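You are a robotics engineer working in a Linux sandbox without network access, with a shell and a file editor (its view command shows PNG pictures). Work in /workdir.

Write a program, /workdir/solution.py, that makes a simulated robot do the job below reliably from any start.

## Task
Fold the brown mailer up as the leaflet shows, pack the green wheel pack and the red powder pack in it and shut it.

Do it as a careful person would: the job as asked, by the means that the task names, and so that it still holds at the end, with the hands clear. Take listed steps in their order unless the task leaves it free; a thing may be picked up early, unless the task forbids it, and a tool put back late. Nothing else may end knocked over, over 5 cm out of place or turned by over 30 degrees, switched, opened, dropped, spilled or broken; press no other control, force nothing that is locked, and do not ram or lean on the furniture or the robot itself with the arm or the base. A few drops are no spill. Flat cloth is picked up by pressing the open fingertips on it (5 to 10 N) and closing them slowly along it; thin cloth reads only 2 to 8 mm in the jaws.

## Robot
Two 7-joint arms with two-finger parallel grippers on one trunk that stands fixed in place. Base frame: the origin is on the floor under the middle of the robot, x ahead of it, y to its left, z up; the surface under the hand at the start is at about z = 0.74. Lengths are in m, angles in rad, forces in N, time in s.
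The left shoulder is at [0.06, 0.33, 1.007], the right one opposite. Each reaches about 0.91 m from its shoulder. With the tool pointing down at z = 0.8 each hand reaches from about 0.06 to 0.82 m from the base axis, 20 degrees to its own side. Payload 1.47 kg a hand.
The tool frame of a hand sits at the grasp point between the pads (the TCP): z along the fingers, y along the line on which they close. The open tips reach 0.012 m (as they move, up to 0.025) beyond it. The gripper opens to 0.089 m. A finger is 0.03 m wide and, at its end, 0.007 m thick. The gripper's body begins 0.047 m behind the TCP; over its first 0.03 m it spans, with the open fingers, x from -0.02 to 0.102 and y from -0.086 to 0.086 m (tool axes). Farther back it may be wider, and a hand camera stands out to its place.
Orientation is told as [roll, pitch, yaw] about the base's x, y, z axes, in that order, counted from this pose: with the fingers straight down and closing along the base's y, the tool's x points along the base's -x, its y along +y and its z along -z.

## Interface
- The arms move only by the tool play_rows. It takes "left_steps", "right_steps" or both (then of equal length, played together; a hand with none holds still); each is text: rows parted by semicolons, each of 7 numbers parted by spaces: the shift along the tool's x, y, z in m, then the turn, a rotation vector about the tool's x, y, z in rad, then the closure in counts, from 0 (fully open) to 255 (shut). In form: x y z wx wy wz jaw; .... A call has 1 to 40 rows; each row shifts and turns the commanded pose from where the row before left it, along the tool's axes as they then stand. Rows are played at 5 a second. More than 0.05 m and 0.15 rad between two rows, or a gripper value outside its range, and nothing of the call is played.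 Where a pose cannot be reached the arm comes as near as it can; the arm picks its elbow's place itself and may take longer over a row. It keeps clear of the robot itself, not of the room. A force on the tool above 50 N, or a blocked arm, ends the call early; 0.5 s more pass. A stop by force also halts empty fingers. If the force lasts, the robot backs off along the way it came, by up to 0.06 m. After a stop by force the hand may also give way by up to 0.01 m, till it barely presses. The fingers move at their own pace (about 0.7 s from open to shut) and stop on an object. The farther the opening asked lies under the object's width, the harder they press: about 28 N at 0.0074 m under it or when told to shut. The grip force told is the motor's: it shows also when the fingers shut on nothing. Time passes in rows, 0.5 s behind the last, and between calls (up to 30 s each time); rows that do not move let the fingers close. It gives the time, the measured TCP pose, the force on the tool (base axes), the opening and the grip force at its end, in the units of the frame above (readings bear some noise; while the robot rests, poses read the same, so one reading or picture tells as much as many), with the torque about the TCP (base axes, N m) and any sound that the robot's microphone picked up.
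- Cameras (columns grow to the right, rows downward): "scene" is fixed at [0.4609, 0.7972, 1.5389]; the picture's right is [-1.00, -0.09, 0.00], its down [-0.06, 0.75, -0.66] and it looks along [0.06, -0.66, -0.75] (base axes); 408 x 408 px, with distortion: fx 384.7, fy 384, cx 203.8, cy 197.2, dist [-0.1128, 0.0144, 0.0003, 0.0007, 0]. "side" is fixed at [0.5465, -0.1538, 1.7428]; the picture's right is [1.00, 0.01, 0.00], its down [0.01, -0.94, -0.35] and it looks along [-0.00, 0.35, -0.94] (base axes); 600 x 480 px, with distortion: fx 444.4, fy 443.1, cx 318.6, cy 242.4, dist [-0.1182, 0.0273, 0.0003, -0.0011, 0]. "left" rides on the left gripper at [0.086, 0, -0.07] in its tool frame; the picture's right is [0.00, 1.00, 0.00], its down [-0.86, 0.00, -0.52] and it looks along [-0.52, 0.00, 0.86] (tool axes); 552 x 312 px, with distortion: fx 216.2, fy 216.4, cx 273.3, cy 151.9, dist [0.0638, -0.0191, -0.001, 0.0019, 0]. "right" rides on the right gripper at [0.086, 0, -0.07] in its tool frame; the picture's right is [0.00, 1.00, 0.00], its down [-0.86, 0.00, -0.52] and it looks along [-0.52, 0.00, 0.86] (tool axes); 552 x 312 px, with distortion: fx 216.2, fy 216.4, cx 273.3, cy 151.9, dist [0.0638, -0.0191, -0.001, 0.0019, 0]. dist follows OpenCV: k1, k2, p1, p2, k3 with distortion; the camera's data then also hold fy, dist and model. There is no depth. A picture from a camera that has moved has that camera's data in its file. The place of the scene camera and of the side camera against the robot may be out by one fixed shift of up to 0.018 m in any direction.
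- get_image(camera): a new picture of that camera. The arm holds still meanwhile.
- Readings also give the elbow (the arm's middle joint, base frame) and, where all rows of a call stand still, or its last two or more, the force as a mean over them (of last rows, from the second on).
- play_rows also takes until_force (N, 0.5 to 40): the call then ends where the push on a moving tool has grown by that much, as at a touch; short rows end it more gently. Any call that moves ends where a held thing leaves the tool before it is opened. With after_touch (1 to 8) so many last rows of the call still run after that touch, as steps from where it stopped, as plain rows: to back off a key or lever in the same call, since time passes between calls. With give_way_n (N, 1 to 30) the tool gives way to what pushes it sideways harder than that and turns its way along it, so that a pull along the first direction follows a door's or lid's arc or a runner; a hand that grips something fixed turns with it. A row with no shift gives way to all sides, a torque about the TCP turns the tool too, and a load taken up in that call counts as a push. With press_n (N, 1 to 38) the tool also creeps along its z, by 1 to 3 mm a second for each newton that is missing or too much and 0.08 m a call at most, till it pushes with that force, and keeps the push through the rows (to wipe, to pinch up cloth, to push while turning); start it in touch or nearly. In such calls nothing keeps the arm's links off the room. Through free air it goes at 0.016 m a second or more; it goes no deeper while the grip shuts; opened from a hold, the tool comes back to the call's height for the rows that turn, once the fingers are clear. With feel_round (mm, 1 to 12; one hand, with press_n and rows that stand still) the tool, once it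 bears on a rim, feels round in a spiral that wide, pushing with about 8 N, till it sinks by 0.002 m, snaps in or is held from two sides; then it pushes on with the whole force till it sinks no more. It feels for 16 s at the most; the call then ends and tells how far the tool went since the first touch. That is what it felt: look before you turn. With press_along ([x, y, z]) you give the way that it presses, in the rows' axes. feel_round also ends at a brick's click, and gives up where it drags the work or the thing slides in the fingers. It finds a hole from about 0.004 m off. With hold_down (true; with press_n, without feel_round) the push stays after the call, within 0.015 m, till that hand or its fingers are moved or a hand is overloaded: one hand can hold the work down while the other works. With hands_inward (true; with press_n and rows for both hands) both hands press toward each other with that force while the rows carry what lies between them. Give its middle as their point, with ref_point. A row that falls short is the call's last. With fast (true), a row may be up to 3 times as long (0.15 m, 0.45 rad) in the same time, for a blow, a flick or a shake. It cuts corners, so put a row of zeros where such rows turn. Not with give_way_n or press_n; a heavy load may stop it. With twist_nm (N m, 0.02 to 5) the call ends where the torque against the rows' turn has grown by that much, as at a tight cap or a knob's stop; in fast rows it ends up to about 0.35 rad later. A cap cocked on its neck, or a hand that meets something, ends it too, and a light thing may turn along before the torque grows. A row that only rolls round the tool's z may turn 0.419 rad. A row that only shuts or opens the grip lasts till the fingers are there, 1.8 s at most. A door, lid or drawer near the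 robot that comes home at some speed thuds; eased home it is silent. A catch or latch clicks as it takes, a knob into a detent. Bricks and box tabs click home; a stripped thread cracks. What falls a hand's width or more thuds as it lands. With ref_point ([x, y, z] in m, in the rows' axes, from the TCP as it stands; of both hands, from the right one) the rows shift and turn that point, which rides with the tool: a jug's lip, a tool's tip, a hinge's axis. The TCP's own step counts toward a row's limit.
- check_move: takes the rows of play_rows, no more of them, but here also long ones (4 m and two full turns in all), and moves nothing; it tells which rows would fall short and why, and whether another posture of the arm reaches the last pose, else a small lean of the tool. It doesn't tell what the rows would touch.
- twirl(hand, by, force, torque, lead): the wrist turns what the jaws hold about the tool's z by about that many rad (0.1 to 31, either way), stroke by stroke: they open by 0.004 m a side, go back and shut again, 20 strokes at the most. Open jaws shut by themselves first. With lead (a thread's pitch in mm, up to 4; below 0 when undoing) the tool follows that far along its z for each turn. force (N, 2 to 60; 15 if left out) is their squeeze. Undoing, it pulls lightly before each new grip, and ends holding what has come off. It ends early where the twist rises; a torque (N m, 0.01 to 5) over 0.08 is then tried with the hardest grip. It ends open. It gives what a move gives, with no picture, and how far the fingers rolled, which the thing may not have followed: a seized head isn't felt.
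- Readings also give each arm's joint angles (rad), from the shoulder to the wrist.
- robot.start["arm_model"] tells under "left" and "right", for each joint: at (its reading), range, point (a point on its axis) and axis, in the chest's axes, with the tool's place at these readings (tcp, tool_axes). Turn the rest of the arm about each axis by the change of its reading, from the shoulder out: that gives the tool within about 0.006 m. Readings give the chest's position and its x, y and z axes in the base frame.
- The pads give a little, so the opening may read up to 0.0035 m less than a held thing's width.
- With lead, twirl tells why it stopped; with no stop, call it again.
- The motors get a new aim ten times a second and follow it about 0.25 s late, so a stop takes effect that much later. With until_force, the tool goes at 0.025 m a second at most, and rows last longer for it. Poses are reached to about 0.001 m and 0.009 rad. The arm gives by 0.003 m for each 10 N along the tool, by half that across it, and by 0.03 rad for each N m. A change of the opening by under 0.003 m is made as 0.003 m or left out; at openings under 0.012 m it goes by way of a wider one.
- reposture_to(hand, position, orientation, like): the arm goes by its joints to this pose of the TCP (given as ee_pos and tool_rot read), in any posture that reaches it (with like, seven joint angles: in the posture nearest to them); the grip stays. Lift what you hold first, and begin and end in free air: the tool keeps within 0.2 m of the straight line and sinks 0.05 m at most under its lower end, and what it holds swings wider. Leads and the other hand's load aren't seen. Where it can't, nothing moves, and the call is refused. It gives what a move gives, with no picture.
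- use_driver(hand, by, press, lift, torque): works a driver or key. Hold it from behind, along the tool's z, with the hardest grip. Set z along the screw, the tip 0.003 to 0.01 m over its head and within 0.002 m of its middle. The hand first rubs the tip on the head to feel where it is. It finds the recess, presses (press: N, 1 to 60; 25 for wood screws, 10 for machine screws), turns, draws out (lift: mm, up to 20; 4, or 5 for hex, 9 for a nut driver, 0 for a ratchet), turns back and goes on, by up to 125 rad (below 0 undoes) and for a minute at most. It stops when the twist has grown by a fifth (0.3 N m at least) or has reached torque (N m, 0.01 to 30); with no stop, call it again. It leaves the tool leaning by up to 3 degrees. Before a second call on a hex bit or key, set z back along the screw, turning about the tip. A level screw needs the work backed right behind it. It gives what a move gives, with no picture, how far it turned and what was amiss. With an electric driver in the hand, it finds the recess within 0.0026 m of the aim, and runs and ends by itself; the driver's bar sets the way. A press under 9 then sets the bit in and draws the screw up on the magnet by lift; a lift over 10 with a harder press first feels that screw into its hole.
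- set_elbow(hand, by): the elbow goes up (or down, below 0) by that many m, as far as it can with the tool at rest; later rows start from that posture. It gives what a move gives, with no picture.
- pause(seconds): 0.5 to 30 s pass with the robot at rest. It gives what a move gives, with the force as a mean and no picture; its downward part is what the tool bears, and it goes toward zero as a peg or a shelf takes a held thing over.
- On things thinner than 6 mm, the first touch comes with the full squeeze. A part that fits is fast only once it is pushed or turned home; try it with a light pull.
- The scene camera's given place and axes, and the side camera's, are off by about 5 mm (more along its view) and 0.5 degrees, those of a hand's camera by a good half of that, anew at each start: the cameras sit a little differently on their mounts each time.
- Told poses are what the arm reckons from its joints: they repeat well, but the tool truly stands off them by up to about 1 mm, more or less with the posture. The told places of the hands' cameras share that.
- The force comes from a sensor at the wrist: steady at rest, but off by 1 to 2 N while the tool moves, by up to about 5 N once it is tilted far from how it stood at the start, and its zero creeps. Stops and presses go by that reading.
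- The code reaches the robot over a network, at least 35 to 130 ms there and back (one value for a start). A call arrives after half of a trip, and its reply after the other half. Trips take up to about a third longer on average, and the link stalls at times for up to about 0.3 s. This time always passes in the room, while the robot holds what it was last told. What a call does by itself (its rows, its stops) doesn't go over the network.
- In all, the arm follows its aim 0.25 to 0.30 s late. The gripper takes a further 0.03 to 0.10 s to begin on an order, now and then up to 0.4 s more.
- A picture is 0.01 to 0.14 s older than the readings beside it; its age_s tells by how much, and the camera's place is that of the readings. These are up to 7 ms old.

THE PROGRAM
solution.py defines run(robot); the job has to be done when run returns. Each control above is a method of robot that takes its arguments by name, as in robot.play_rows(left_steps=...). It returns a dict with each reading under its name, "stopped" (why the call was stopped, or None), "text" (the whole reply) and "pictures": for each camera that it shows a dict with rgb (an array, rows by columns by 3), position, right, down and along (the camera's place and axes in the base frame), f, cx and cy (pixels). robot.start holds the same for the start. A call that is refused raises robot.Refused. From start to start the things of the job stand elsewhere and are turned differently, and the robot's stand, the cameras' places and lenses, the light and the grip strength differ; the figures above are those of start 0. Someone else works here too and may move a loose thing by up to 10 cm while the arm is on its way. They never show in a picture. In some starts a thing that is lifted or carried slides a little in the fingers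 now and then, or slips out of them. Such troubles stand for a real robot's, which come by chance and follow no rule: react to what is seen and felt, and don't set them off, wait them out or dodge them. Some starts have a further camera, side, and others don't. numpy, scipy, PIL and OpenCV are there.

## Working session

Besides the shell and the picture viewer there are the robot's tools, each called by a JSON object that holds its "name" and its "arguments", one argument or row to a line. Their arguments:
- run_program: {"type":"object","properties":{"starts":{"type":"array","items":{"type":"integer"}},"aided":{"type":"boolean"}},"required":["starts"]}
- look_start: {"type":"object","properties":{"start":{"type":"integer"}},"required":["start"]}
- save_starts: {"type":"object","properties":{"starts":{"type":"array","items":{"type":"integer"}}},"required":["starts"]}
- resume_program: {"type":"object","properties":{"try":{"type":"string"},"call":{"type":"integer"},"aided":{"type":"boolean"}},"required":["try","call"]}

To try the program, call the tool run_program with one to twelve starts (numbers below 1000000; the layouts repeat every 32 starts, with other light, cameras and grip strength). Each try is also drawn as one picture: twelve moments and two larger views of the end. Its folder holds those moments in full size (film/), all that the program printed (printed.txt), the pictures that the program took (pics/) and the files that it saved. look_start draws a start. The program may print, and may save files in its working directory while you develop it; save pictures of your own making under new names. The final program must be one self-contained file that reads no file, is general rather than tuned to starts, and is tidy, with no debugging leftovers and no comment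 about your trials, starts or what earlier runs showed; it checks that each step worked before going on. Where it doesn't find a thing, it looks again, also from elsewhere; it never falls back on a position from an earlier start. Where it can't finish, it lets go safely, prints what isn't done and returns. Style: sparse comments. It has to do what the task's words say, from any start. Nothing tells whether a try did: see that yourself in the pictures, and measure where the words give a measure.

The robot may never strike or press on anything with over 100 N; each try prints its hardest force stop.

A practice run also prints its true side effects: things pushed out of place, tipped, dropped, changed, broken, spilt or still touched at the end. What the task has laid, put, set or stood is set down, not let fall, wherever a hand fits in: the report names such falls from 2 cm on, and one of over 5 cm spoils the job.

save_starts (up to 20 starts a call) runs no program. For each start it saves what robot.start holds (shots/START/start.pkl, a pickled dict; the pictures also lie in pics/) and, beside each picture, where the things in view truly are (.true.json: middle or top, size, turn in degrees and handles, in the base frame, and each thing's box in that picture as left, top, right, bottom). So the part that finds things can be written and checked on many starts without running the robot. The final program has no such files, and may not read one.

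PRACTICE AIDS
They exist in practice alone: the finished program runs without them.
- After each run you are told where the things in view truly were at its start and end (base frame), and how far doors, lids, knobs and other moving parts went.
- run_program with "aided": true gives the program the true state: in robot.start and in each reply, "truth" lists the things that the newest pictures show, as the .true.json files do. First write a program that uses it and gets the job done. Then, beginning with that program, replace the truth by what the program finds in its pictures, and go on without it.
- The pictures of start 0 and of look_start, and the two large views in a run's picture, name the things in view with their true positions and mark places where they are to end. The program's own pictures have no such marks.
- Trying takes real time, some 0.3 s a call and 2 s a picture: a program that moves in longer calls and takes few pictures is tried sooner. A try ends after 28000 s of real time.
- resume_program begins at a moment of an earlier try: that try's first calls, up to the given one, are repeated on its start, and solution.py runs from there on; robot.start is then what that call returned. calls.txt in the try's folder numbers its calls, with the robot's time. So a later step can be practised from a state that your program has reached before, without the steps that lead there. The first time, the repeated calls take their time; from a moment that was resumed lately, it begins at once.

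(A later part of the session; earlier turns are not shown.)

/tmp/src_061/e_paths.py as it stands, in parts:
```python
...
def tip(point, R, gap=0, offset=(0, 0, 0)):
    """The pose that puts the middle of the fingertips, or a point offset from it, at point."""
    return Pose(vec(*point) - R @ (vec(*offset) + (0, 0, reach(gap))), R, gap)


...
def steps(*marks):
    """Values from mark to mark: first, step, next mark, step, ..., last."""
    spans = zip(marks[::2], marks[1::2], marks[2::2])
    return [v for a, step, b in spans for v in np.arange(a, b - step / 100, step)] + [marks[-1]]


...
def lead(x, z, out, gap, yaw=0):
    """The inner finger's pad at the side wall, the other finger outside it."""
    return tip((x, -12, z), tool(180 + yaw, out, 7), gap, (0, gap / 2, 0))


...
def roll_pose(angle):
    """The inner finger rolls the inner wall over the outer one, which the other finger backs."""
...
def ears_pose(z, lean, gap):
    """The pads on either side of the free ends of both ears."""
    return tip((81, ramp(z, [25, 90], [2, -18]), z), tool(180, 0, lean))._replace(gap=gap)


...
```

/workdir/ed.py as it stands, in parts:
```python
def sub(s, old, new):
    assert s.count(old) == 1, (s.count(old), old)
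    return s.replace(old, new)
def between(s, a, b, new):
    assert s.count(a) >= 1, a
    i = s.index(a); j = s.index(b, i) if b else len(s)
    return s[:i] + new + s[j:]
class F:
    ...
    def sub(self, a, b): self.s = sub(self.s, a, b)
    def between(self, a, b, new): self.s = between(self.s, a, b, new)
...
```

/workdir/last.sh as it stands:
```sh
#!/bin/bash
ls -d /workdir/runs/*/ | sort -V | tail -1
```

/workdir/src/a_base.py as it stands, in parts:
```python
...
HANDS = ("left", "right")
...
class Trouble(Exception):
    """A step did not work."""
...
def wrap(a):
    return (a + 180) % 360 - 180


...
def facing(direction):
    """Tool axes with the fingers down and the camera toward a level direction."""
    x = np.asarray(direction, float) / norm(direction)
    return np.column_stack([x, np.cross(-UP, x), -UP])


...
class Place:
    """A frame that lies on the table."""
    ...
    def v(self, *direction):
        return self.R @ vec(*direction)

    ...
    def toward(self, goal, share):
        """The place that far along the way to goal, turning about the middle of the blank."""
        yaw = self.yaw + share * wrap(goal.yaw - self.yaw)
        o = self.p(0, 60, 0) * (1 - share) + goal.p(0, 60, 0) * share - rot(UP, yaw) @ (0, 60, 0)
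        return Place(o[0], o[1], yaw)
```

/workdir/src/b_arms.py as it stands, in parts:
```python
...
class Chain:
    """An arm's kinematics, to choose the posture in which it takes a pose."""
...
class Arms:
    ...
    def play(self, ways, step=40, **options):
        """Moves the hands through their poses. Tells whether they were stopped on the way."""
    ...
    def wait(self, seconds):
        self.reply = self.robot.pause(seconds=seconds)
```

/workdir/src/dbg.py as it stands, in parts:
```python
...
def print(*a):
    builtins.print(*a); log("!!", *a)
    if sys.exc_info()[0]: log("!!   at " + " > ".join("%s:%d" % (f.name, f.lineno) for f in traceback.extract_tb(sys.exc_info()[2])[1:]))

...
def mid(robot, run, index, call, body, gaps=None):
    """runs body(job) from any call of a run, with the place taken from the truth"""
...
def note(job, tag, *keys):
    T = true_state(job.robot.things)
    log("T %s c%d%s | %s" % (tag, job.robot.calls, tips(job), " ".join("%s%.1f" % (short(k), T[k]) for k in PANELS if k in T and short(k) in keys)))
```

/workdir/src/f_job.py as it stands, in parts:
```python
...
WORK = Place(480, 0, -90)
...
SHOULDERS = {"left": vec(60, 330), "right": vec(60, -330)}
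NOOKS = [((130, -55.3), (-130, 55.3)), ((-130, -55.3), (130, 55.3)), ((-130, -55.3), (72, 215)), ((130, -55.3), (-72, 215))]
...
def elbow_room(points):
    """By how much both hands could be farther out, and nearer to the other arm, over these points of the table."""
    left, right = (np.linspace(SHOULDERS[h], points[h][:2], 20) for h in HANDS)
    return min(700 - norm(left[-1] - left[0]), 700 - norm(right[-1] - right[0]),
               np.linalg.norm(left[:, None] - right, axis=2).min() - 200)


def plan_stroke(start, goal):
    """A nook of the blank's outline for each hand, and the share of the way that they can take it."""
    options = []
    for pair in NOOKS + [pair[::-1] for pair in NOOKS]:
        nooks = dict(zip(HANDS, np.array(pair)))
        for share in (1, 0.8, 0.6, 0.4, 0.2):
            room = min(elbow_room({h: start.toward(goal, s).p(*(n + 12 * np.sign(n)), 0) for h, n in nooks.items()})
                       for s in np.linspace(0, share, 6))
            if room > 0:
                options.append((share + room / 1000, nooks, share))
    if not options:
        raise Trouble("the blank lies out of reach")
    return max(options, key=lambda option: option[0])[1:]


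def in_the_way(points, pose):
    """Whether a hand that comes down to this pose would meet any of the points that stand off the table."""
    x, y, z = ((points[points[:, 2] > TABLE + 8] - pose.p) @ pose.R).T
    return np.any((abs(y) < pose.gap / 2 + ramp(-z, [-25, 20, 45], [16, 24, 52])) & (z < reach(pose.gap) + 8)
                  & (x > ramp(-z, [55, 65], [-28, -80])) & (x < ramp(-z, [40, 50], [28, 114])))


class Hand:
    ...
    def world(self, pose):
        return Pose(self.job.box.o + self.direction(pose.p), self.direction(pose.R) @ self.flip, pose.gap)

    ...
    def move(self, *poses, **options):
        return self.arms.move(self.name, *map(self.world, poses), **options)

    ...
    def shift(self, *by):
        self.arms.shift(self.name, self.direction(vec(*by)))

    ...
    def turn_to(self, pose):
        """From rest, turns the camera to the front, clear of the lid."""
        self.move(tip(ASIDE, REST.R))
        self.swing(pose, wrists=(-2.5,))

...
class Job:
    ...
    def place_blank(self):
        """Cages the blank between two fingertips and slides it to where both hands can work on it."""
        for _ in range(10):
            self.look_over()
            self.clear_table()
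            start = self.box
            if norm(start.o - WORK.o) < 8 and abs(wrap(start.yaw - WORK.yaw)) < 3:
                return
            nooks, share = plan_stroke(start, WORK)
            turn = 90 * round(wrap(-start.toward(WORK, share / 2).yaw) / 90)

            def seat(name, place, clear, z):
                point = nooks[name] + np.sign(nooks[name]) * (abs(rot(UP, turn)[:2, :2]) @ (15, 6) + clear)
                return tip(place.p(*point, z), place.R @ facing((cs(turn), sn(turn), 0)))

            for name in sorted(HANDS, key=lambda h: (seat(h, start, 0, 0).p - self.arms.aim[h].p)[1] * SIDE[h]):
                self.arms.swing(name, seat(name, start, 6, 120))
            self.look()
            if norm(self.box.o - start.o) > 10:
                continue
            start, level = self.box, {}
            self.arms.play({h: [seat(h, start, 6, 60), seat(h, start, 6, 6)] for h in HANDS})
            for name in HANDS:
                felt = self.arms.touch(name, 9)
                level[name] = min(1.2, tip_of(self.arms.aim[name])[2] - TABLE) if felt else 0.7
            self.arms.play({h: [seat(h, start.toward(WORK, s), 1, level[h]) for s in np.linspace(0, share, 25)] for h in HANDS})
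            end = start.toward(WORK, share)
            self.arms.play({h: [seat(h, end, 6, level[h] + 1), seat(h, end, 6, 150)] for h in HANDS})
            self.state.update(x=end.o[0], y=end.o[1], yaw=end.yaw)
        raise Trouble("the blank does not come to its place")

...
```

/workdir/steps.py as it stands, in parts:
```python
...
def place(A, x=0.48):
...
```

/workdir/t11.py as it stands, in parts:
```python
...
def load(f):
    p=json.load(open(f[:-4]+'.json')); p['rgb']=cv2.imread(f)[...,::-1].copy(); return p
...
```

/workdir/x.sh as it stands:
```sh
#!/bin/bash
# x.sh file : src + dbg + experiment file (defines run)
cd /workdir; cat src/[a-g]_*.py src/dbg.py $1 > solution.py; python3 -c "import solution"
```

View /workdir/v/a.png

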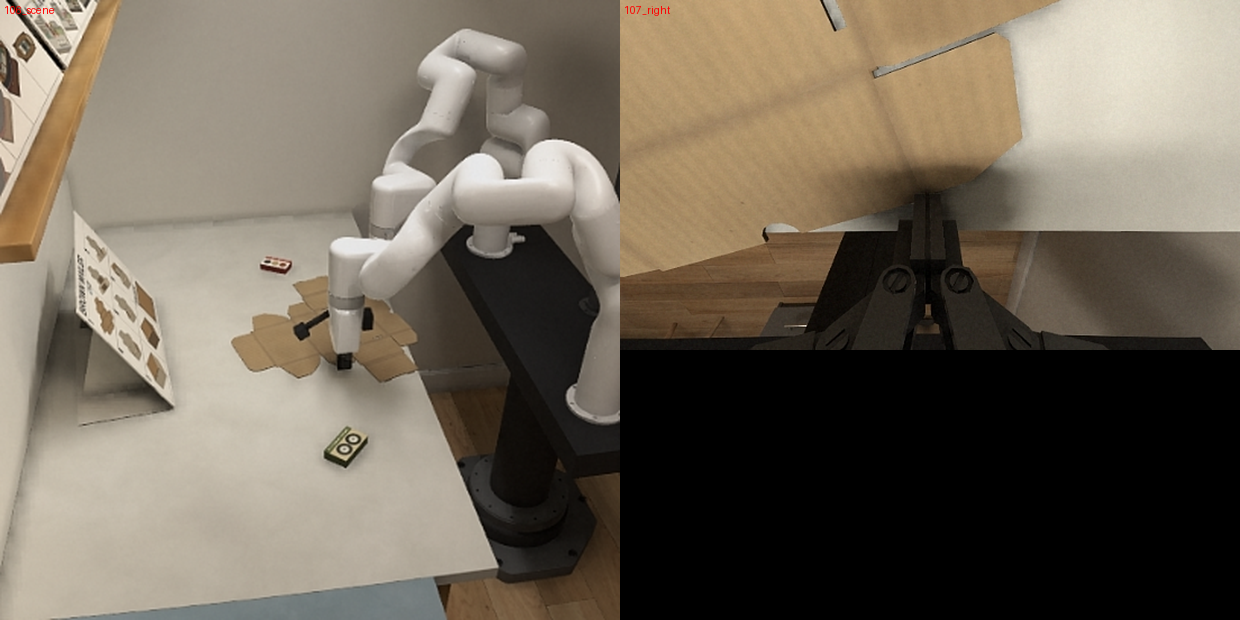

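```bash
cd /workdir && cat > t22.py <<'E'
from ak import *
import json,glob
CL=Chain(S,'left'); CH={'left':CL,'right':C}
def plan2(start,goal):
    turn=wrap(goal.yaw-start.yaw); options=[]
    for pair in NOOKS + [pair[::-1] for pair in NOOKS]:
        nooks = dict(zip(HANDS, np.array(pair)))
        axis=int(turn*np.prod(pair[0])<0)
        span=abs(nooks['left']-nooks['right']); lever=span[1-axis]/span[axis]
        if lever<0.5 and abs(turn)>8: continue
        for share in (1, 0.8, 0.6, 0.4, 0.2):
            room = min(elbow_room({h: start.toward(goal, s).p(*(n + 12 * np.sign(n)), 0) for h, n in nooks.items()}) for s in np.linspace(0, share, 6))
            if room > 0:
                options.append((share + room / 1000+min(lever,1)/3, nooks, share,axis,lever,room)); break
    return max(options, key=lambda option: option[0])[1:] if options else None
for s in range(32):
    T=json.load(open(f'shots/{s}/pics/000_scene.true.json')); T=T if isinstance(T,list) else T['things']
    m=[t for t in T if t['name']=='brown mailer']
    if not m:
        m=[t for f in glob.glob(f'shots/{s}/pics/*.true.json') for t in (lambda T:T if isinstance(T,list) else T['things'])(json.load(open(f))) if t['name']=='brown mailer']
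    m=m[0]; b=Place(m['centre'][0]*1000,m['centre'][1]*1000,m['yaw']); out='%2d (%.0f %.0f %.0f)'%(s,*b.o[:2],b.yaw)
    for k in range(6):
        p=plan2(b,WORK)
        if not p: out+=' NONE'; break
        nooks,share,axis,lever,room=p
        xs=[b.toward(WORK,t).p(*(n+12*np.sign(n)),0)[0] for n in nooks.values() for t in np.linspace(0,share,6)]
        out+=' | %s %.1f lev%.1f r%.0f x%.0f'%(' '.join('%d,%d'%tuple(n) for n in nooks.values()),share,lever,room,min(xs)); b=b.toward(WORK,share)
        if share==1: break
    print(out)
E
python3 t22.py
```

```text
 0 (514 220 -53) | -72,215 130,-55 1.0 lev1.3 r8 x413
 1 (631 20 40) | 72,215 -130,-55 0.4 lev0.7 r55 x406 | -72,215 130,-55 1.0 lev1.3 r8 x413
 2 (525 81 49) | 72,215 -130,-55 0.6 lev0.7 r14 x327 | -72,215 130,-55 1.0 lev1.3 r8 x413
 3 (572 66 -130) | -130,55 130,-55 1.0 lev2.4 r9 x410
 4 (547 12 -104) | -130,55 130,-55 1.0 lev2.4 r81 x413
 5 (629 5 137) | 130,-55 -72,215 0.4 lev0.7 r59 x407 | -130,-55 72,215 1.0 lev1.3 r8 x413
 6 (505 -71 -129) | -130,55 130,-55 1.0 lev2.4 r25 x363
 7 (523 143 -103) | -130,55 130,-55 1.0 lev2.4 r67 x413
 8 (533 6 -105) | -130,55 130,-55 1.0 lev2.4 r90 x413
 9 (479 38 -122) | -130,55 130,-55 1.0 lev2.4 r52 x347
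10 (477 3 -64) | -130,-55 130,55 1.0 lev2.4 r78 x354
11 (594 -46 66) | 72,215 -130,-55 0.6 lev0.7 r28 x355 | -72,215 130,-55 1.0 lev1.3 r8 x413
12 (592 -53 175) | 130,-55 -72,215 0.4 lev0.7 r6 x380 | -130,-55 72,215 1.0 lev1.3 r8 x413
13 (532 63 -59) | -130,-55 130,55 1.0 lev2.4 r24 x400
14 (606 133 -151) | -130,-55 72,215 1.0 lev1.3 r8 x413
15 (612 -108 -115) NONE
16 (496 10 -77) | -130,-55 130,55 1.0 lev2.4 r102 x398
17 (545 72 -84) | -130,-55 130,55 1.0 lev2.4 r73 x413
18 (581 54 -88) | -130,-55 130,55 1.0 lev2.4 r58 x413
19 (535 72 -60) | -130,-55 130,55 1.0 lev2.4 r20 x403
20 (499 34 -101) | -130,55 130,-55 1.0 lev2.4 r98 x406
21 (587 112 -99) | -130,55 130,-55 1.0 lev2.4 r78 x413
22 (564 103 -123) | -130,55 130,-55 1.0 lev2.4 r21 x412
23 (557 6 -54) | -130,-55 130,55 1.0 lev2.4 r14 x408
24 (572 174 158) | -130,-55 72,215 1.0 lev1.3 r8 x409
25 (547 -20 -143) | -130,-55 72,215 1.0 lev1.3 r8 x413
26 (573 153 -66) | -72,215 130,-55 1.0 lev1.3 r8 x413
27 (512 114 -74) | -130,-55 130,55 1.0 lev2.4 r56 x408
28 (570 95 -135) | -130,-55 72,215 1.0 lev1.3 r8 x413
29 (564 39 -65) | -130,-55 130,55 1.0 lev2.4 r20 x413
30 (536 56 -76) | -130,-55 130,55 1.0 lev2.4 r66 x413
31 (560 -93 -3) | -72,215 130,-55 1.0 lev1.3 r8 x413
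```

```bash
cd /workdir && python3 - <<'E'
from ed import F
with F('f_job.py') as f:
    f.between('def plan_stroke(start, goal):','def in_the_way(','''def plan_stroke(start, goal):
    """A nook of the blank's outline for each hand, the axis along which they turn it, and the share of the way."""
    options, turn = [], wrap(goal.yaw - start.yaw)
    for pair in NOOKS + [pair[::-1] for pair in NOOKS]:
        nooks, axis = dict(zip(HANDS, np.array(pair))), int(turn * np.prod(pair[0]) < 0)
        span = abs(nooks["left"] - nooks["right"])
        leverage = min(1, span[1 - axis] / span[axis])
        for share in (1, 0.8, 0.6, 0.4, 0.2):
            room = min(elbow_room({h: start.toward(goal, s).p(*(n + 12 * np.sign(n)), 0) for h, n in nooks.items()})
                       for s in np.linspace(0, share, 6))
            if room > 0 and abs(turn) * share < (85 if leverage > 0.5 else 12):
                options.append((share + room / 1000 + leverage / 3, nooks, np.eye(3)[axis], share))
    if not options:
        raise Trouble("the blank lies out of reach")
    return max(options, key=lambda option: option[0])[1:]


''')
    f.between('            nooks, share = plan_stroke(start, WORK)','            for name in sorted(HANDS, key=lambda h: (seat(','''            nooks, axis, share = plan_stroke(start, WORK)
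            halfway = start.toward(WORK, share / 2)

            def seat(name, place, clear, z):
                """The fingers push with a narrow side, since the broad ones ride up on the card."""
                point = nooks[name] + np.sign(nooks[name]) * (6 + 9 * axis[:2] + clear)
                ahead = halfway.v(*axis)[:2] @ (halfway.p(*nooks[name], 0)[:2] - SHOULDERS[name])
                return tip(place.p(*point, z), place.R @ facing(axis if ahead > 0 else -axis))

''')
    f.sub("if felt else 0.7\n            self.arms.play({h: [seat(h, start.toward","if felt else 1.5\n            self.arms.play({h: [seat(h, start.toward")
E
cat ed.py; sed -n '/def place_blank/,/def look_over/p' src/f_job.py
cat > t22.py <<'E'
from ak import *
import json,glob
for s in range(32):
    m=[t for f in glob.glob(f'shots/{s}/pics/*.true.json') for t in (lambda T:T if isinstance(T,list) else T['things'])(json.load(open(f))) if t['name']=='brown mailer'][0]
    b=Place(m['centre'][0]*1000,m['centre'][1]*1000,m['yaw']); out='%2d (%.0f %.0f %.0f)'%(s,*b.o[:2],b.yaw)
    for k in range(6):
        nooks,axis,share=plan_stroke(b,WORK)
        out+=' | %s %.1f ax%d'%(' '.join('%d,%d'%tuple(n) for n in nooks.values()),share,axis[1]); b=b.toward(WORK,share)
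        if share==1: break
    if k: print(out)
E
python3 t22.py
```

```text
def sub(s, old, new):
    assert s.count(old) == 1, (s.count(old), old)
    return s.replace(old, new)
def between(s, a, b, new):
    assert s.count(a) >= 1, a
    i = s.index(a); j = s.index(b, i) if b else len(s)
    return s[:i] + new + s[j:]
class F:
    def __init__(self, name): self.name = '/workdir/src/' + name
    def __enter__(self): self.s = open(self.name).read(); return self
    def sub(self, a, b): self.s = sub(self.s, a, b)
    def between(self, a, b, new): self.s = between(self.s, a, b, new)
    def __exit__(self, t, *a):
        if t is None: open(self.name, 'w').write(self.s)
    def place_blank(self):
        """Cages the blank between two fingertips and slides it to where both hands can work on it."""
        for _ in range(10):
            self.look_over()
            self.clear_table()
            start = self.box
            if norm(start.o - WORK.o) < 8 and abs(wrap(start.yaw - WORK.yaw)) < 3:
                return
            nooks, axis, share = plan_stroke(start, WORK)
            halfway = start.toward(WORK, share / 2)

            def seat(name, place, clear, z):
                """The fingers push with a narrow side, since the broad ones ride up on the card."""
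                point = nooks[name] + np.sign(nooks[name]) * (6 + 9 * axis[:2] + clear)
                ahead = halfway.v(*axis)[:2] @ (halfway.p(*nooks[name], 0)[:2] - SHOULDERS[name])
                return tip(place.p(*point, z), place.R @ facing(axis if ahead > 0 else -axis))

            for name in sorted(HANDS, key=lambda h: (seat(h, start, 0, 0).p - self.arms.aim[h].p)[1] * SIDE[h]):
                self.arms.swing(name, seat(name, start, 6, 120))
            self.look()
            if norm(self.box.o - start.o) > 10:
                continue
            start, level = self.box, {}
            self.arms.play({h: [seat(h, start, 6, 60), seat(h, start, 6, 6)] for h in HANDS})
            for name in HANDS:
                felt = self.arms.touch(name, 9)
                level[name] = min(1.2, tip_of(self.arms.aim[name])[2] - TABLE) if felt else 1.5
            self.arms.play({h: [seat(h, start.toward(WORK, s), 1, level[h]) for s in np.linspace(0, share, 25)] for h in HANDS})
            end = start.toward(WORK, share)
            self.arms.play({h: [seat(h, end, 6, level[h] + 1), seat(h, end, 6, 150)] for h in HANDS})
            self.state.update(x=end.o[0], y=end.o[1], yaw=end.yaw)
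        raise Trouble("the blank does not come to its place")

    def look_over(self):
 1 (631 20 40) | 72,215 -130,-55 0.4 ax1 | -72,215 130,-55 1.0 ax0
 2 (525 81 49) | 72,215 -130,-55 0.6 ax1 | -72,215 130,-55 1.0 ax0
 5 (629 5 137) | 130,-55 -72,215 0.4 ax1 | -130,-55 72,215 1.0 ax0
11 (594 -46 66) | 72,215 -130,-55 0.4 ax1 | -72,215 130,-55 0.8 ax0 | -130,-55 130,55 1.0 ax1
12 (592 -53 175) | 130,-55 -72,215 0.4 ax1 | -130,-55 72,215 1.0 ax0
15 (612 -108 -115) | -130,-55 130,55 0.4 ax0 | -130,55 130,-55 1.0 ax1
24 (572 174 158) | -130,-55 72,215 0.6 ax0 | -130,-55 72,215 1.0 ax0
31 (560 -93 -3) | -72,215 130,-55 0.8 ax0 | -130,-55 130,55 1.0 ax1
```

```bash
cd /workdir && cat > exp/x23.py <<'E'

def prep(job):
    st = pickle.load(open("/workdir/runs/066_start2/looks.pkl", "rb"))[24]["after"]
    job.state.update(st); L = job.left; L.holding = "ears"
    job.arms.aim["left"] = L.world(ears_pose(6, 9, 0))
K = ("F", "B", "ro", "rt", "ri")
def body(job):
    prep(job); L, R = job.hands
    L.shift(0, 0, -2.5)
    R.turn_to(lead(225, 150, 8, 66, -22))
    R.move(lead(225, 56, 8, 66, -22), *map(upright_pose, steps(30, 4, 90)))
    R.move(*map(roll_pose, steps(5, 5, 130))); note(job, "130", *K)
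    for a in steps(135, 5, 180):
        R.move(roll_pose(a)); note(job, "%d" % a, *K)
    R.move(*[lead(78, 14, 3, 4)] * 3); note(job, "sq", *K)
    R.move(*[lead(78, 13, 0, 4)] * 3); note(job, "sq0", *K)
    for z in (11, 9, 7, 5, 3):
        R.move(*[lead(78, z, 0, 4)] * 2); note(job, "down%d" % z, *K)
    for o in (-4, -8):
        R.move(*[lead(78, 6, o, 4)] * 2); note(job, "lean%d" % o, *K)
    R.move(*[lead(78, 10, 0, 4)] * 2); note(job, "back", *K)
    R.move(*[lead(62, 14, 0, 36)] * 3); note(job, "open", *K)
    job.arms.wait(4); note(job, "wait", *K)

def run(robot):
    mid(robot, "066_start2", 8, 187, body, dict(left=0, right=0))
E
./x.sh exp/x23.py
```

```text
(no output)
```

{"name": "resume_program", "arguments": {
  "try": "066_start2",
  "call": 187,
  "aided": true
}}

```text
start 2: the program ran to its end; ended at 487 s after 27 calls; force stops 0; side effects: ml box left front ear is still touched; ml box left back ear is still touched; picture: runs/068_start2/film.png
truly, at the start (base frame, m): brown mailer middle [0.525, 0.081, 0.741], turned 49.0 degrees; green wheel pack middle [0.592, 0.399, 0.75], turned -137.0 degrees; brown mailer inside top [0.522, 0.084, 0.743], turned 49.0 degrees; red powder pack middle [0.566, -0.211, 0.749], turned -56.0 degrees; brown mailer left inner wall middle [0.404, -0.058, 0.741], turned to 0.0 degrees (shut 90.0, open 0.0); brown mailer left wall top middle [0.426, -0.032, 0.741], turned to 0.0 degrees (shut 90.0, open 0.0); brown mailer left front ear middle [0.52, -0.053, 0.741], turned to -0.0 degrees (shut 90.0, open 0.0); brown mailer left outer wall middle [0.449, -0.006, 0.741], turned to -0.0 degrees (shut 90.0, open 0.0); brown mailer left back ear middle [0.393, 0.058, 0.741], turned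 to 0.0 degrees (shut 90.0, open 0.0); brown mailer front wall middle [0.589, 0.025, 0.741], turned to 0.0 degrees (shut 90.0, open 0.0); brown mailer lid middle [0.397, 0.193, 0.741], turned to -0.0 degrees (shut 90.0, open 0.0); brown mailer right lid wing middle [0.46, 0.264, 0.741], turned to 0.0 degrees (shut 90.0, open 0.0); brown mailer back wall middle [0.461, 0.137, 0.741], turned to -0.0 degrees (shut 90.0, open 0.0); brown mailer tuck flap middle [0.337, 0.245, 0.741], turned to -0.0 degrees (shut 90.0, open 0.0); brown mailer right back ear middle [0.53, 0.214, 0.741], turned to 0.0 degrees (shut 90.0, open 0.0); brown mailer left lid wing middle [0.335, 0.121, 0.741], turned to 0.0 degrees (shut 90.0, open 0.0)
truly, at the end (base frame, m): brown mailer middle [0.489, 0.002, 0.741], turned -87.0 degrees; green wheel pack middle [0.592, 0.399, 0.75], turned -137.0 degrees; brown mailer inside top [0.493, 0.002, 0.743], turned -87.0 degrees; red powder pack middle [0.592, -0.303, 0.749], turned -56.0 degrees; brown mailer right outer wall middle [0.493, -0.082, 0.773], turned to 89.6 degrees (shut 90.0, open 0.0); brown mailer right inner wall middle [0.493, -0.074, 0.775], turned to 100.0 degrees (shut 90.0, open 0.0); brown mailer right front ear middle [0.459, -0.08, 0.774], turned to 89.4 degrees (shut 90.0, open 0.0); brown mailer left front ear middle [0.451, 0.08, 0.774], turned to 90.8 degrees (shut 90.0, open 0.0); brown mailer right wall top middle [0.493, -0.078, 0.805], turned to 79.3 degrees (shut 90.0, open 0.0); brown mailer left back ear middle [0.515, 0.083, 0.772], turned to 90.7 degrees (shut 90.0, open 0.0); brown mailer left outer wall middle [0.483, 0.117, 0.742], turned to 0.6 degrees (shut 90.0, open 0.0); brown mailer right back ear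 middle [0.523, -0.077, 0.772], turned to 89.5 degrees (shut 90.0, open 0.0); brown mailer left wall top middle [0.481, 0.151, 0.742], turned to -0.4 degrees (shut 90.0, open 0.0); brown mailer front wall middle [0.431, -0.001, 0.772], turned to 83.7 degrees (shut 90.0, open 0.0); brown mailer back wall middle [0.543, 0.005, 0.773], turned to 89.6 degrees (shut 90.0, open 0.0); brown mailer left lid wing middle [0.538, 0.1, 0.857], turned to 0.0 degrees (shut 90.0, open 0.0)
truly, parts that move: brown mailer left inner wall turns from 90 (shut) to 0 (open) degrees: 0 at the start, -0.1 to 0.5 on the way, 0.4 at the end; brown mailer left wall top turns from 90 (shut) to 0 (open) degrees: 0 at the start, -2.4 to 0 on the way, -0.4 at the end; brown mailer left front ear turns from 90 (shut) to 0 (open) degrees: -0 at the start, -0 to 142.2 on the way, 90.8 at the end; brown mailer left outer wall turns from 90 (shut) to 0 (open) degrees: -0 at the start, -0.1 to 0.6 on the way, 0.6 at the end; brown mailer left back ear turns from 90 (shut) to 0 (open) degrees: 0 at the start, -1.3 to 139.4 on the way, 90.7 at the end; brown mailer front wall turns from 90 (shut) to 0 (open) degrees: 0 at the start, -0.1 to 131.6 on the way, 83.7 at the end; brown mailer lid turns from 90 (shut) to 0 (open) degrees: -0 at the start, -0.1 to 10 on the way, 0.2 at the end; brown mailer right lid wing turns from 90 (shut) to 0 (open) degrees: 0 at the start, -1.2 to 2.6 on the way, 1.2 at the end
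```

```bash
cd /workdir; grep -E "^T|>>|END" $(./last.sh)log.txt | sed -E 's/ E-[0-9]+ J[0-9]+//' | cut -c1-200
```

```text
T 130 c192 l[77.8  0.7  8.6] F[ 0.3 -2.5  9.7] w3.3 r[ 63.4 -11.6  35.3] F[-0.2 -0.4  1.2] w56.1 | F81.7 B87.7 ro90.3 rt71.5 ri56.6
T 135 c193 l[77.8  0.8  8.5] F[ 0.2 -2.5  9.5] w3.3 r[ 65.5 -11.4  32.5] F[-0.2 -0.1  1.5] w53.2 | F81.9 B87.8 ro90.2 rt72.3 ri61.0
T 140 c194 l[77.8  0.8  8.3] F[ 0.1 -2.5  9.2] w3.3 r[ 66.7 -12.   28.4] F[-0.5  0.5  0.8] w50.4 | F82.0 B87.9 ro90.0 rt74.4 ri64.3
T 145 c195 l[77.8  0.8  8.3] F[ 0.3 -2.4  8.9] w3.3 r[ 68.6 -11.7  25.3] F[-0.1 -0.1  1.1] w47.5 | F82.1 B88.0 ro89.6 rt76.2 ri67.7
T 150 c196 l[77.9  0.9  8.2] F[-0.3 -2.3  8.7] w3.3 r[ 69.7 -12.5  20.9] F[-0.6  0.5  0.6] w44.9 | F82.2 B88.1 ro88.4 rt80.9 ri67.6
T 155 c197 l[77.9  0.9  8.2] F[ 0.  -2.3  8.9] w3.3 r[ 70.8 -12.1  18.2] F[1.2 0.5 1.7] w41.6 | F82.3 B88.2 ro89.6 rt81.8 ri70.9
T 160 c198 l[78.   1.1  8.1] F[ 0.3 -1.9  8.9] w3.3 r[ 72.9 -12.   15.5] F[ 0.8 -0.2  1.9] w35.6 | F82.3 B88.2 ro90.4 rt80.9 ri77.1
T 165 c199 l[78.2  1.   7.9] F[ 0.1 -1.3  8.6] w3.3 r[ 74.8 -12.3  13.4] F[0.6 0.4 1.6] w28.8 | F82.4 B88.3 ro90.3 rt80.7 ri82.8
T 170 c200 l[78.4  1.2  7.8] F[ 0.2 -1.5  8.1] w3.3 r[ 76.3 -11.3  12.6] F[0.4 0.6 0.8] w21.1 | F82.5 B88.4 ro90.3 rt75.7 ri93.2
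T 175 c201 l[78.4  1.2  7.7] F[ 0.2 -1.4  8.1] w2.9 r[ 78.8 -11.4  13.3] F[0.5 2.5 1.7] w16.1 | F82.7 B88.5 ro89.4 rt72.0 ri101.6
T 180 c202 l[78.6  1.3  7.6] F[ 0.2 -1.4  7.5] w2.9 r[ 80.8 -11.6  13.1] F[1.6 1.5 0. ] w10.8 | F82.8 B88.6 ro90.0 rt69.6 ri110.4
T sq c203 l[78.5  1.3  7.6] F[ 0.3 -1.3  8.1] w2.9 r[ 81.2 -11.7  13.3] F[ 0.8  1.9 -0.1] w9.9 | F82.9 B88.7 ro89.9 rt71.0 ri109.1
T sq0 c204 l[78.6  1.2  7.5] F[-0.5 -0.3  5.9] w2.9 r[ 81.3 -11.6  13.2] F[2.8 1.1 1.8] w9.7 | F82.9 B88.8 ro90.0 rt72.6 ri107.5
T down11 c205 l[78.7  1.2  7.4] F[-0.2  0.1  5.5] w2.9 r[ 81.1 -11.3  13.2] F[ 4.1 -0.9  6.3] w9.7 | F83.0 B88.9 ro90.0 rt72.8 ri107.4
T down9 c206 l[78.8  1.2  7.4] F[ 0.1 -0.4  6.8] w2.9 r[ 81.  -11.1  13.2] F[ 5.1 -2.5  9.8] w9.7 | F83.0 B88.9 ro90.0 rt72.9 ri107.3
T down7 c207 l[79.   1.2  7.4] F[-0.1 -0.2  6.1] w2.9 r[ 80.9 -10.9  13.2] F[ 5.8 -4.5 14. ] w9.7 | F83.1 B89.0 ro90.1 rt73.0 ri107.1
T down5 c208 l[79.   1.2  7.3] F[0.1 0.3 5.2] w2.9 r[ 80.9 -10.7  13.1] F[ 6.7 -5.4 18.1] w9.7 | F83.1 B89.0 ro90.1 rt73.3 ri106.9
T down3 c209 l[79.   1.2  7.3] F[-0.1 -0.   5.5] w2.9 r[ 80.8 -10.7  13. ] F[ 6.8 -5.5 19.1] w9.7 | F83.2 B89.1 ro90.1 rt73.8 ri106.4
T lean-4 c210 l[79.4  1.3  7.4] F[0.4 0.6 5.9] w3.3 r[ 80.6 -10.   12.6] F[ 6.8 -3.6 12.4] w10.8 | F83.2 B89.1 ro90.4 rt77.4 ri102.9
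  >> c211 ['heard: click, click']
T lean-8 c211 l[80.1  1.7  7.3] F[1.3 0.3 5.8] w3.3 r[80.8 -9.9 12.1] F[ 8.3 -2.  11.3] w13.6 | F83.3 B89.2 ro90.4 rt80.2 ri100.1
T back c212 l[80.1  1.5  7.2] F[ 1.6 -0.3  6.2] w3.3 r[ 79.3 -10.3  11.4] F[1.6 1.2 2.7] w9.7 | F83.4 B89.3 ro89.9 rt80.1 ri100.2
T open c213 l[80.   1.5  7.1] F[ 1.4 -0.5  6.4] w3.3 r[ 80.  -11.8  13.9] F[ 0.6 -0.  -0.1] w35.6 | F83.5 B89.4 ro89.6 rt79.3 ri100.0
T wait c214 l[80.   1.6  6.9] F[ 1.1 -0.1  5.7] w3.3 r[ 80.  -11.7  13.9] F[ 0.4 -0.  -0.2] w35.6 | F83.7 B89.6 ro89.6 rt79.3 ri100.0
== END c214 t487 done | e(0.8 -2.2 0.4) F84 B90 lfe91 lbe91 rfe89 rbe90 ro90 rt79 ri100 g[-391.  129.   10.] y-50 r[309.8  87.    9. ] y31
```

```bash
cd /workdir && cat > exp/x23.py <<'E'

def prep(job):
    st = pickle.load(open("/workdir/runs/066_start2/looks.pkl", "rb"))[24]["after"]
    job.state.update(st); L = job.left; L.holding = "ears"
    job.arms.aim["left"] = L.world(ears_pose(6, 9, 0))
K = ("F", "B", "ro", "rt", "ri")
def body(job):
    prep(job); L, R = job.hands
    for lean in (12, 15, 18, 21):
        L.move(*[ears_pose(6, lean, 0)] * 2); note(job, "lean%d" % lean, *K)
    for z in (10, 14, 16):
        L.move(*[ears_pose(z, 21, 0)] * 2); note(job, "z%d" % z, *K)
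    R.turn_to(lead(225, 150, 8, 66, -22))
    R.move(lead(225, 56, 8, 66, -22), *map(upright_pose, steps(30, 4, 90)))
    R.move(*map(roll_pose, steps(5, 5, 180))); note(job, "180", *K)
    R.move(*[lead(78, 14, 3, 4)] * 3); note(job, "sq", *K)
    for o in (0, -3, -6, -9, -12):
        R.move(*[lead(78, 8, o, 4)] * 2); note(job, "lean%d" % o, *K)
    R.move(*[lead(78, 11, 0, 4)] * 3); note(job, "back", *K)
    R.move(*[lead(62, 14, 0, 36)] * 3); note(job, "open", *K)
    job.arms.wait(4); note(job, "wait", *K)

def run(robot):
    mid(robot, "066_start2", 8, 187, body, dict(left=0, right=0))
E
./x.sh exp/x23.py
```

```text
(no output)
```

{"name": "resume_program", "arguments": {
  "try": "066_start2",
  "call": 187,
  "aided": true
}}

```text
start 2: the program ran to its end; ended at 480 s after 20 calls; force stops 0; side effects: ml box left front ear is still touched; ml box left back ear is still touched; picture: runs/069_start2/film.png
truly, at the start (base frame, m): brown mailer middle [0.525, 0.081, 0.741], turned 49.0 degrees; green wheel pack middle [0.592, 0.399, 0.75], turned -137.0 degrees; brown mailer inside top [0.522, 0.084, 0.743], turned 49.0 degrees; red powder pack middle [0.566, -0.211, 0.749], turned -56.0 degrees; brown mailer left inner wall middle [0.404, -0.058, 0.741], turned to 0.0 degrees (shut 90.0, open 0.0); brown mailer left wall top middle [0.426, -0.032, 0.741], turned to 0.0 degrees (shut 90.0, open 0.0); brown mailer left front ear middle [0.52, -0.053, 0.741], turned to -0.0 degrees (shut 90.0, open 0.0); brown mailer left outer wall middle [0.449, -0.006, 0.741], turned to -0.0 degrees (shut 90.0, open 0.0); brown mailer left back ear middle [0.393, 0.058, 0.741], turned to 0.0 degrees (shut 90.0, open 0.0); brown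 mailer front wall middle [0.589, 0.025, 0.741], turned to 0.0 degrees (shut 90.0, open 0.0); brown mailer lid middle [0.397, 0.193, 0.741], turned to -0.0 degrees (shut 90.0, open 0.0); brown mailer right lid wing middle [0.46, 0.264, 0.741], turned to 0.0 degrees (shut 90.0, open 0.0); brown mailer back wall middle [0.461, 0.137, 0.741], turned to -0.0 degrees (shut 90.0, open 0.0); brown mailer tuck flap middle [0.337, 0.245, 0.741], turned to -0.0 degrees (shut 90.0, open 0.0); brown mailer right back ear middle [0.53, 0.214, 0.741], turned to 0.0 degrees (shut 90.0, open 0.0); brown mailer left lid wing middle [0.335, 0.121, 0.741], turned to 0.0 degrees (shut 90.0, open 0.0)
truly, at the end (base frame, m): brown mailer middle [0.489, 0.002, 0.75], turned -87.0 degrees; green wheel pack middle [0.592, 0.399, 0.75], turned -137.0 degrees; brown mailer inside top [0.492, 0.002, 0.751], turned -87.0 degrees; red powder pack middle [0.592, -0.303, 0.749], turned -56.0 degrees; brown mailer right outer wall middle [0.492, -0.082, 0.781], turned to 89.6 degrees (shut 90.0, open 0.0); brown mailer right inner wall middle [0.491, -0.075, 0.782], turned to 96.8 degrees (shut 90.0, open 0.0); brown mailer right front ear middle [0.458, -0.08, 0.78], turned to 89.4 degrees (shut 90.0, open 0.0); brown mailer left front ear middle [0.449, 0.08, 0.78], turned to 90.0 degrees (shut 90.0, open 0.0); brown mailer right wall top middle [0.49, -0.079, 0.813], turned to 82.5 degrees (shut 90.0, open 0.0); brown mailer left back ear middle [0.514, 0.083, 0.783], turned to 89.9 degrees (shut 90.0, open 0.0); brown mailer left outer wall middle [0.482, 0.117, 0.749], turned to -0.4 degrees (shut 90.0, open 0.0); brown mailer right back ear middle [0.523, -0.076, 0.783], turned to 89.4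 degrees (shut 90.0, open 0.0); brown mailer left wall top middle [0.48, 0.151, 0.749], turned to -0.4 degrees (shut 90.0, open 0.0); brown mailer front wall middle [0.43, -0.002, 0.777], turned to 84.1 degrees (shut 90.0, open 0.0); brown mailer back wall middle [0.543, 0.005, 0.784], turned to 86.6 degrees (shut 90.0, open 0.0); brown mailer left inner wall middle [0.478, 0.186, 0.749], turned to 0.3 degrees (shut 90.0, open 0.0)
truly, parts that move: brown mailer left inner wall turns from 90 (shut) to 0 (open) degrees: 0 at the start, 0 to 0.4 on the way, 0.3 at the end; brown mailer left wall top turns from 90 (shut) to 0 (open) degrees: 0 at the start, -0.4 to 0 on the way, -0.4 at the end; brown mailer left front ear turns from 90 (shut) to 0 (open) degrees: -0 at the start, -0 to 91.3 on the way, 90 at the end; brown mailer left outer wall turns from 90 (shut) to 0 (open) degrees: -0 at the start, -0.4 to 0.3 on the way, -0.4 at the end; brown mailer left back ear turns from 90 (shut) to 0 (open) degrees: 0 at the start, 0 to 91.2 on the way, 89.9 at the end; brown mailer front wall turns from 90 (shut) to 0 (open) degrees: 0 at the start, 0 to 84.6 on the way, 84.1 at the end; brown mailer lid turns from 90 (shut) to 0 (open) degrees: -0 at the start, -0 to 0.2 on the way, 0.2 at the end; brown mailer right lid wing turns from 90 (shut) to 0 (open) degrees: 0 at the start, 0 to 1.3 on the way, 1.2 at the end
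```

```bash
cd /workdir; grep -E "^T|>>|END" $(./last.sh)log.txt | sed -E 's/ E-[0-9]+ J[0-9]+//' | cut -c1-200
```

```text
T lean12 c188 l[78.6  0.6  9.5] F[-0.5 -1.3  6.8] w3.3 r[130.9 -21.7 189.5] F[ 0.1  0.1 -0.1] | F81.0 B85.9 ri1.2
T lean15 c189 l[78.9  1.3  8.9] F[-0.9  0.9  3.8] w3.3 r[130.9 -21.6 189.5] F[ 0.2  0.1 -0.2] | F82.6 B86.4 ri1.2
T lean18 c190 l[79.2  0.8  8. ] F[-1.2  2.   2.9] w3.3 r[130.9 -21.6 189.4] F[0.2 0.1 0. ] | F84.3 B87.0 ri1.2
T lean21 c191 l[79.   0.8  9.5] F[-0.9  1.2  5.6] w3.3 r[130.9 -21.6 189.5] F[ 0.2  0.1 -0.1] | F84.6 B87.0 ri1.2
T z10 c192 l[80.6 -0.5  9.8] F[-0.5  0.8  0.2] w3.3 r[130.9 -21.6 189.5] F[ 0.3 -0.   0. ] | F84.6 B87.0 ri1.2
T z14 c193 l[80.7  1.3 13.6] F[-0.1  0.7 -0.5] w3.3 r[130.9 -21.6 189.4] F[ 0.3 -0.  -0.1] | F84.5 B87.0 ri1.2
T z16 c194 l[80.9  1.1 15.6] F[ 0.1  0.9 -0.6] w3.3 r[130.9 -21.6 189.4] F[ 0.3 -0.  -0.1] | F84.5 B87.0 ri1.2
T 180 c198 l[80.5  1.5 15.6] F[-1.7  0.4 -0.6] w3.3 r[ 79.2 -11.2  13.7] F[-1.8  0.   2.5] w11.2 | F84.1 B86.6 ro89.8 rt69.5 ri108.8
T sq c199 l[80.6  1.5 16.1] F[-2.7  0.1 -0.6] w3.3 r[ 80.1 -11.7  13.6] F[-2.4  0.3  0.8] w9.7 | F84.1 B86.6 ro89.9 rt71.3 ri108.8
T lean0 c200 l[81.7  1.6 14.8] F[-1.2  0.6 -0.5] w3.3 r[ 78.8 -10.7  13.2] F[-0.1 -2.5  9.9] w9.2 | F84.1 B86.6 ro90.3 rt72.9 ri107.3
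T lean-3 c201 l[82.   2.1 14.2] F[ 0.3  1.6 -1.4] w3.3 r[ 78.8 -10.4  13.1] F[ 0.8 -1.3  8.4] w10.8 | F84.0 B86.6 ro90.4 rt76.7 ri103.6
  >> c202 ['heard: click, click']
T lean-6 c202 l[82.   2.3 13.7] F[ 1.   2.1 -3.5] w2.9 r[ 78.8 -10.3  12.6] F[ 1.6 -1.8  8.5] w12.1 | F84.0 B86.5 ro90.4 rt80.4 ri100.0
T lean-9 c203 l[82.4  2.1 13.4] F[ 2.4  2.1 -4.2] w3.3 r[ 79.1 -10.4  13.2] F[ 3.  -1.6  9.8] w13.6 | F84.0 B86.5 ro90.4 rt81.5 ri98.9
T lean-12 c204 l[82.9  2.5 12.9] F[ 2.9  2.9 -4.4] w3.3 r[79.  -9.8 13.3] F[ 3.7 -1.9  9.1] w15.6 | F84.0 B86.5 ro90.4 rt82.7 ri97.7
T back c205 l[80.8  1.6 15.4] F[-1.8 -0.1 -0.3] w3.3 r[ 79.2 -11.1  12.3] F[-0.5  0.3  2.5] w9.7 | F84.0 B86.5 ro90.3 rt83.0 ri97.4
T open c206 l[80.7  1.6 16.5] F[-0.4  0.5 -0.6] w3.3 r[ 80.1 -11.9  13.9] F[ 0.4 -0.2 -0.1] w35.6 | F84.1 B86.6 ro89.6 rt82.5 ri96.8
T wait c207 l[80.7  1.6 16.5] F[-0.4  0.6 -0.4] w2.9 r[ 80.1 -11.9  13.9] F[ 0.6 -0.2 -0.1] w35.6 | F84.1 B86.6 ro89.6 rt82.5 ri96.8
== END c207 t480 done | e(0.8 -2.0 0.3) TILT3 F84 B87 lfe90 lbe90 rfe89 rbe89 ro90 rt82 ri97 g[-391.  129.   10.] y-50 r[309.8  87.    9. ] y31
```

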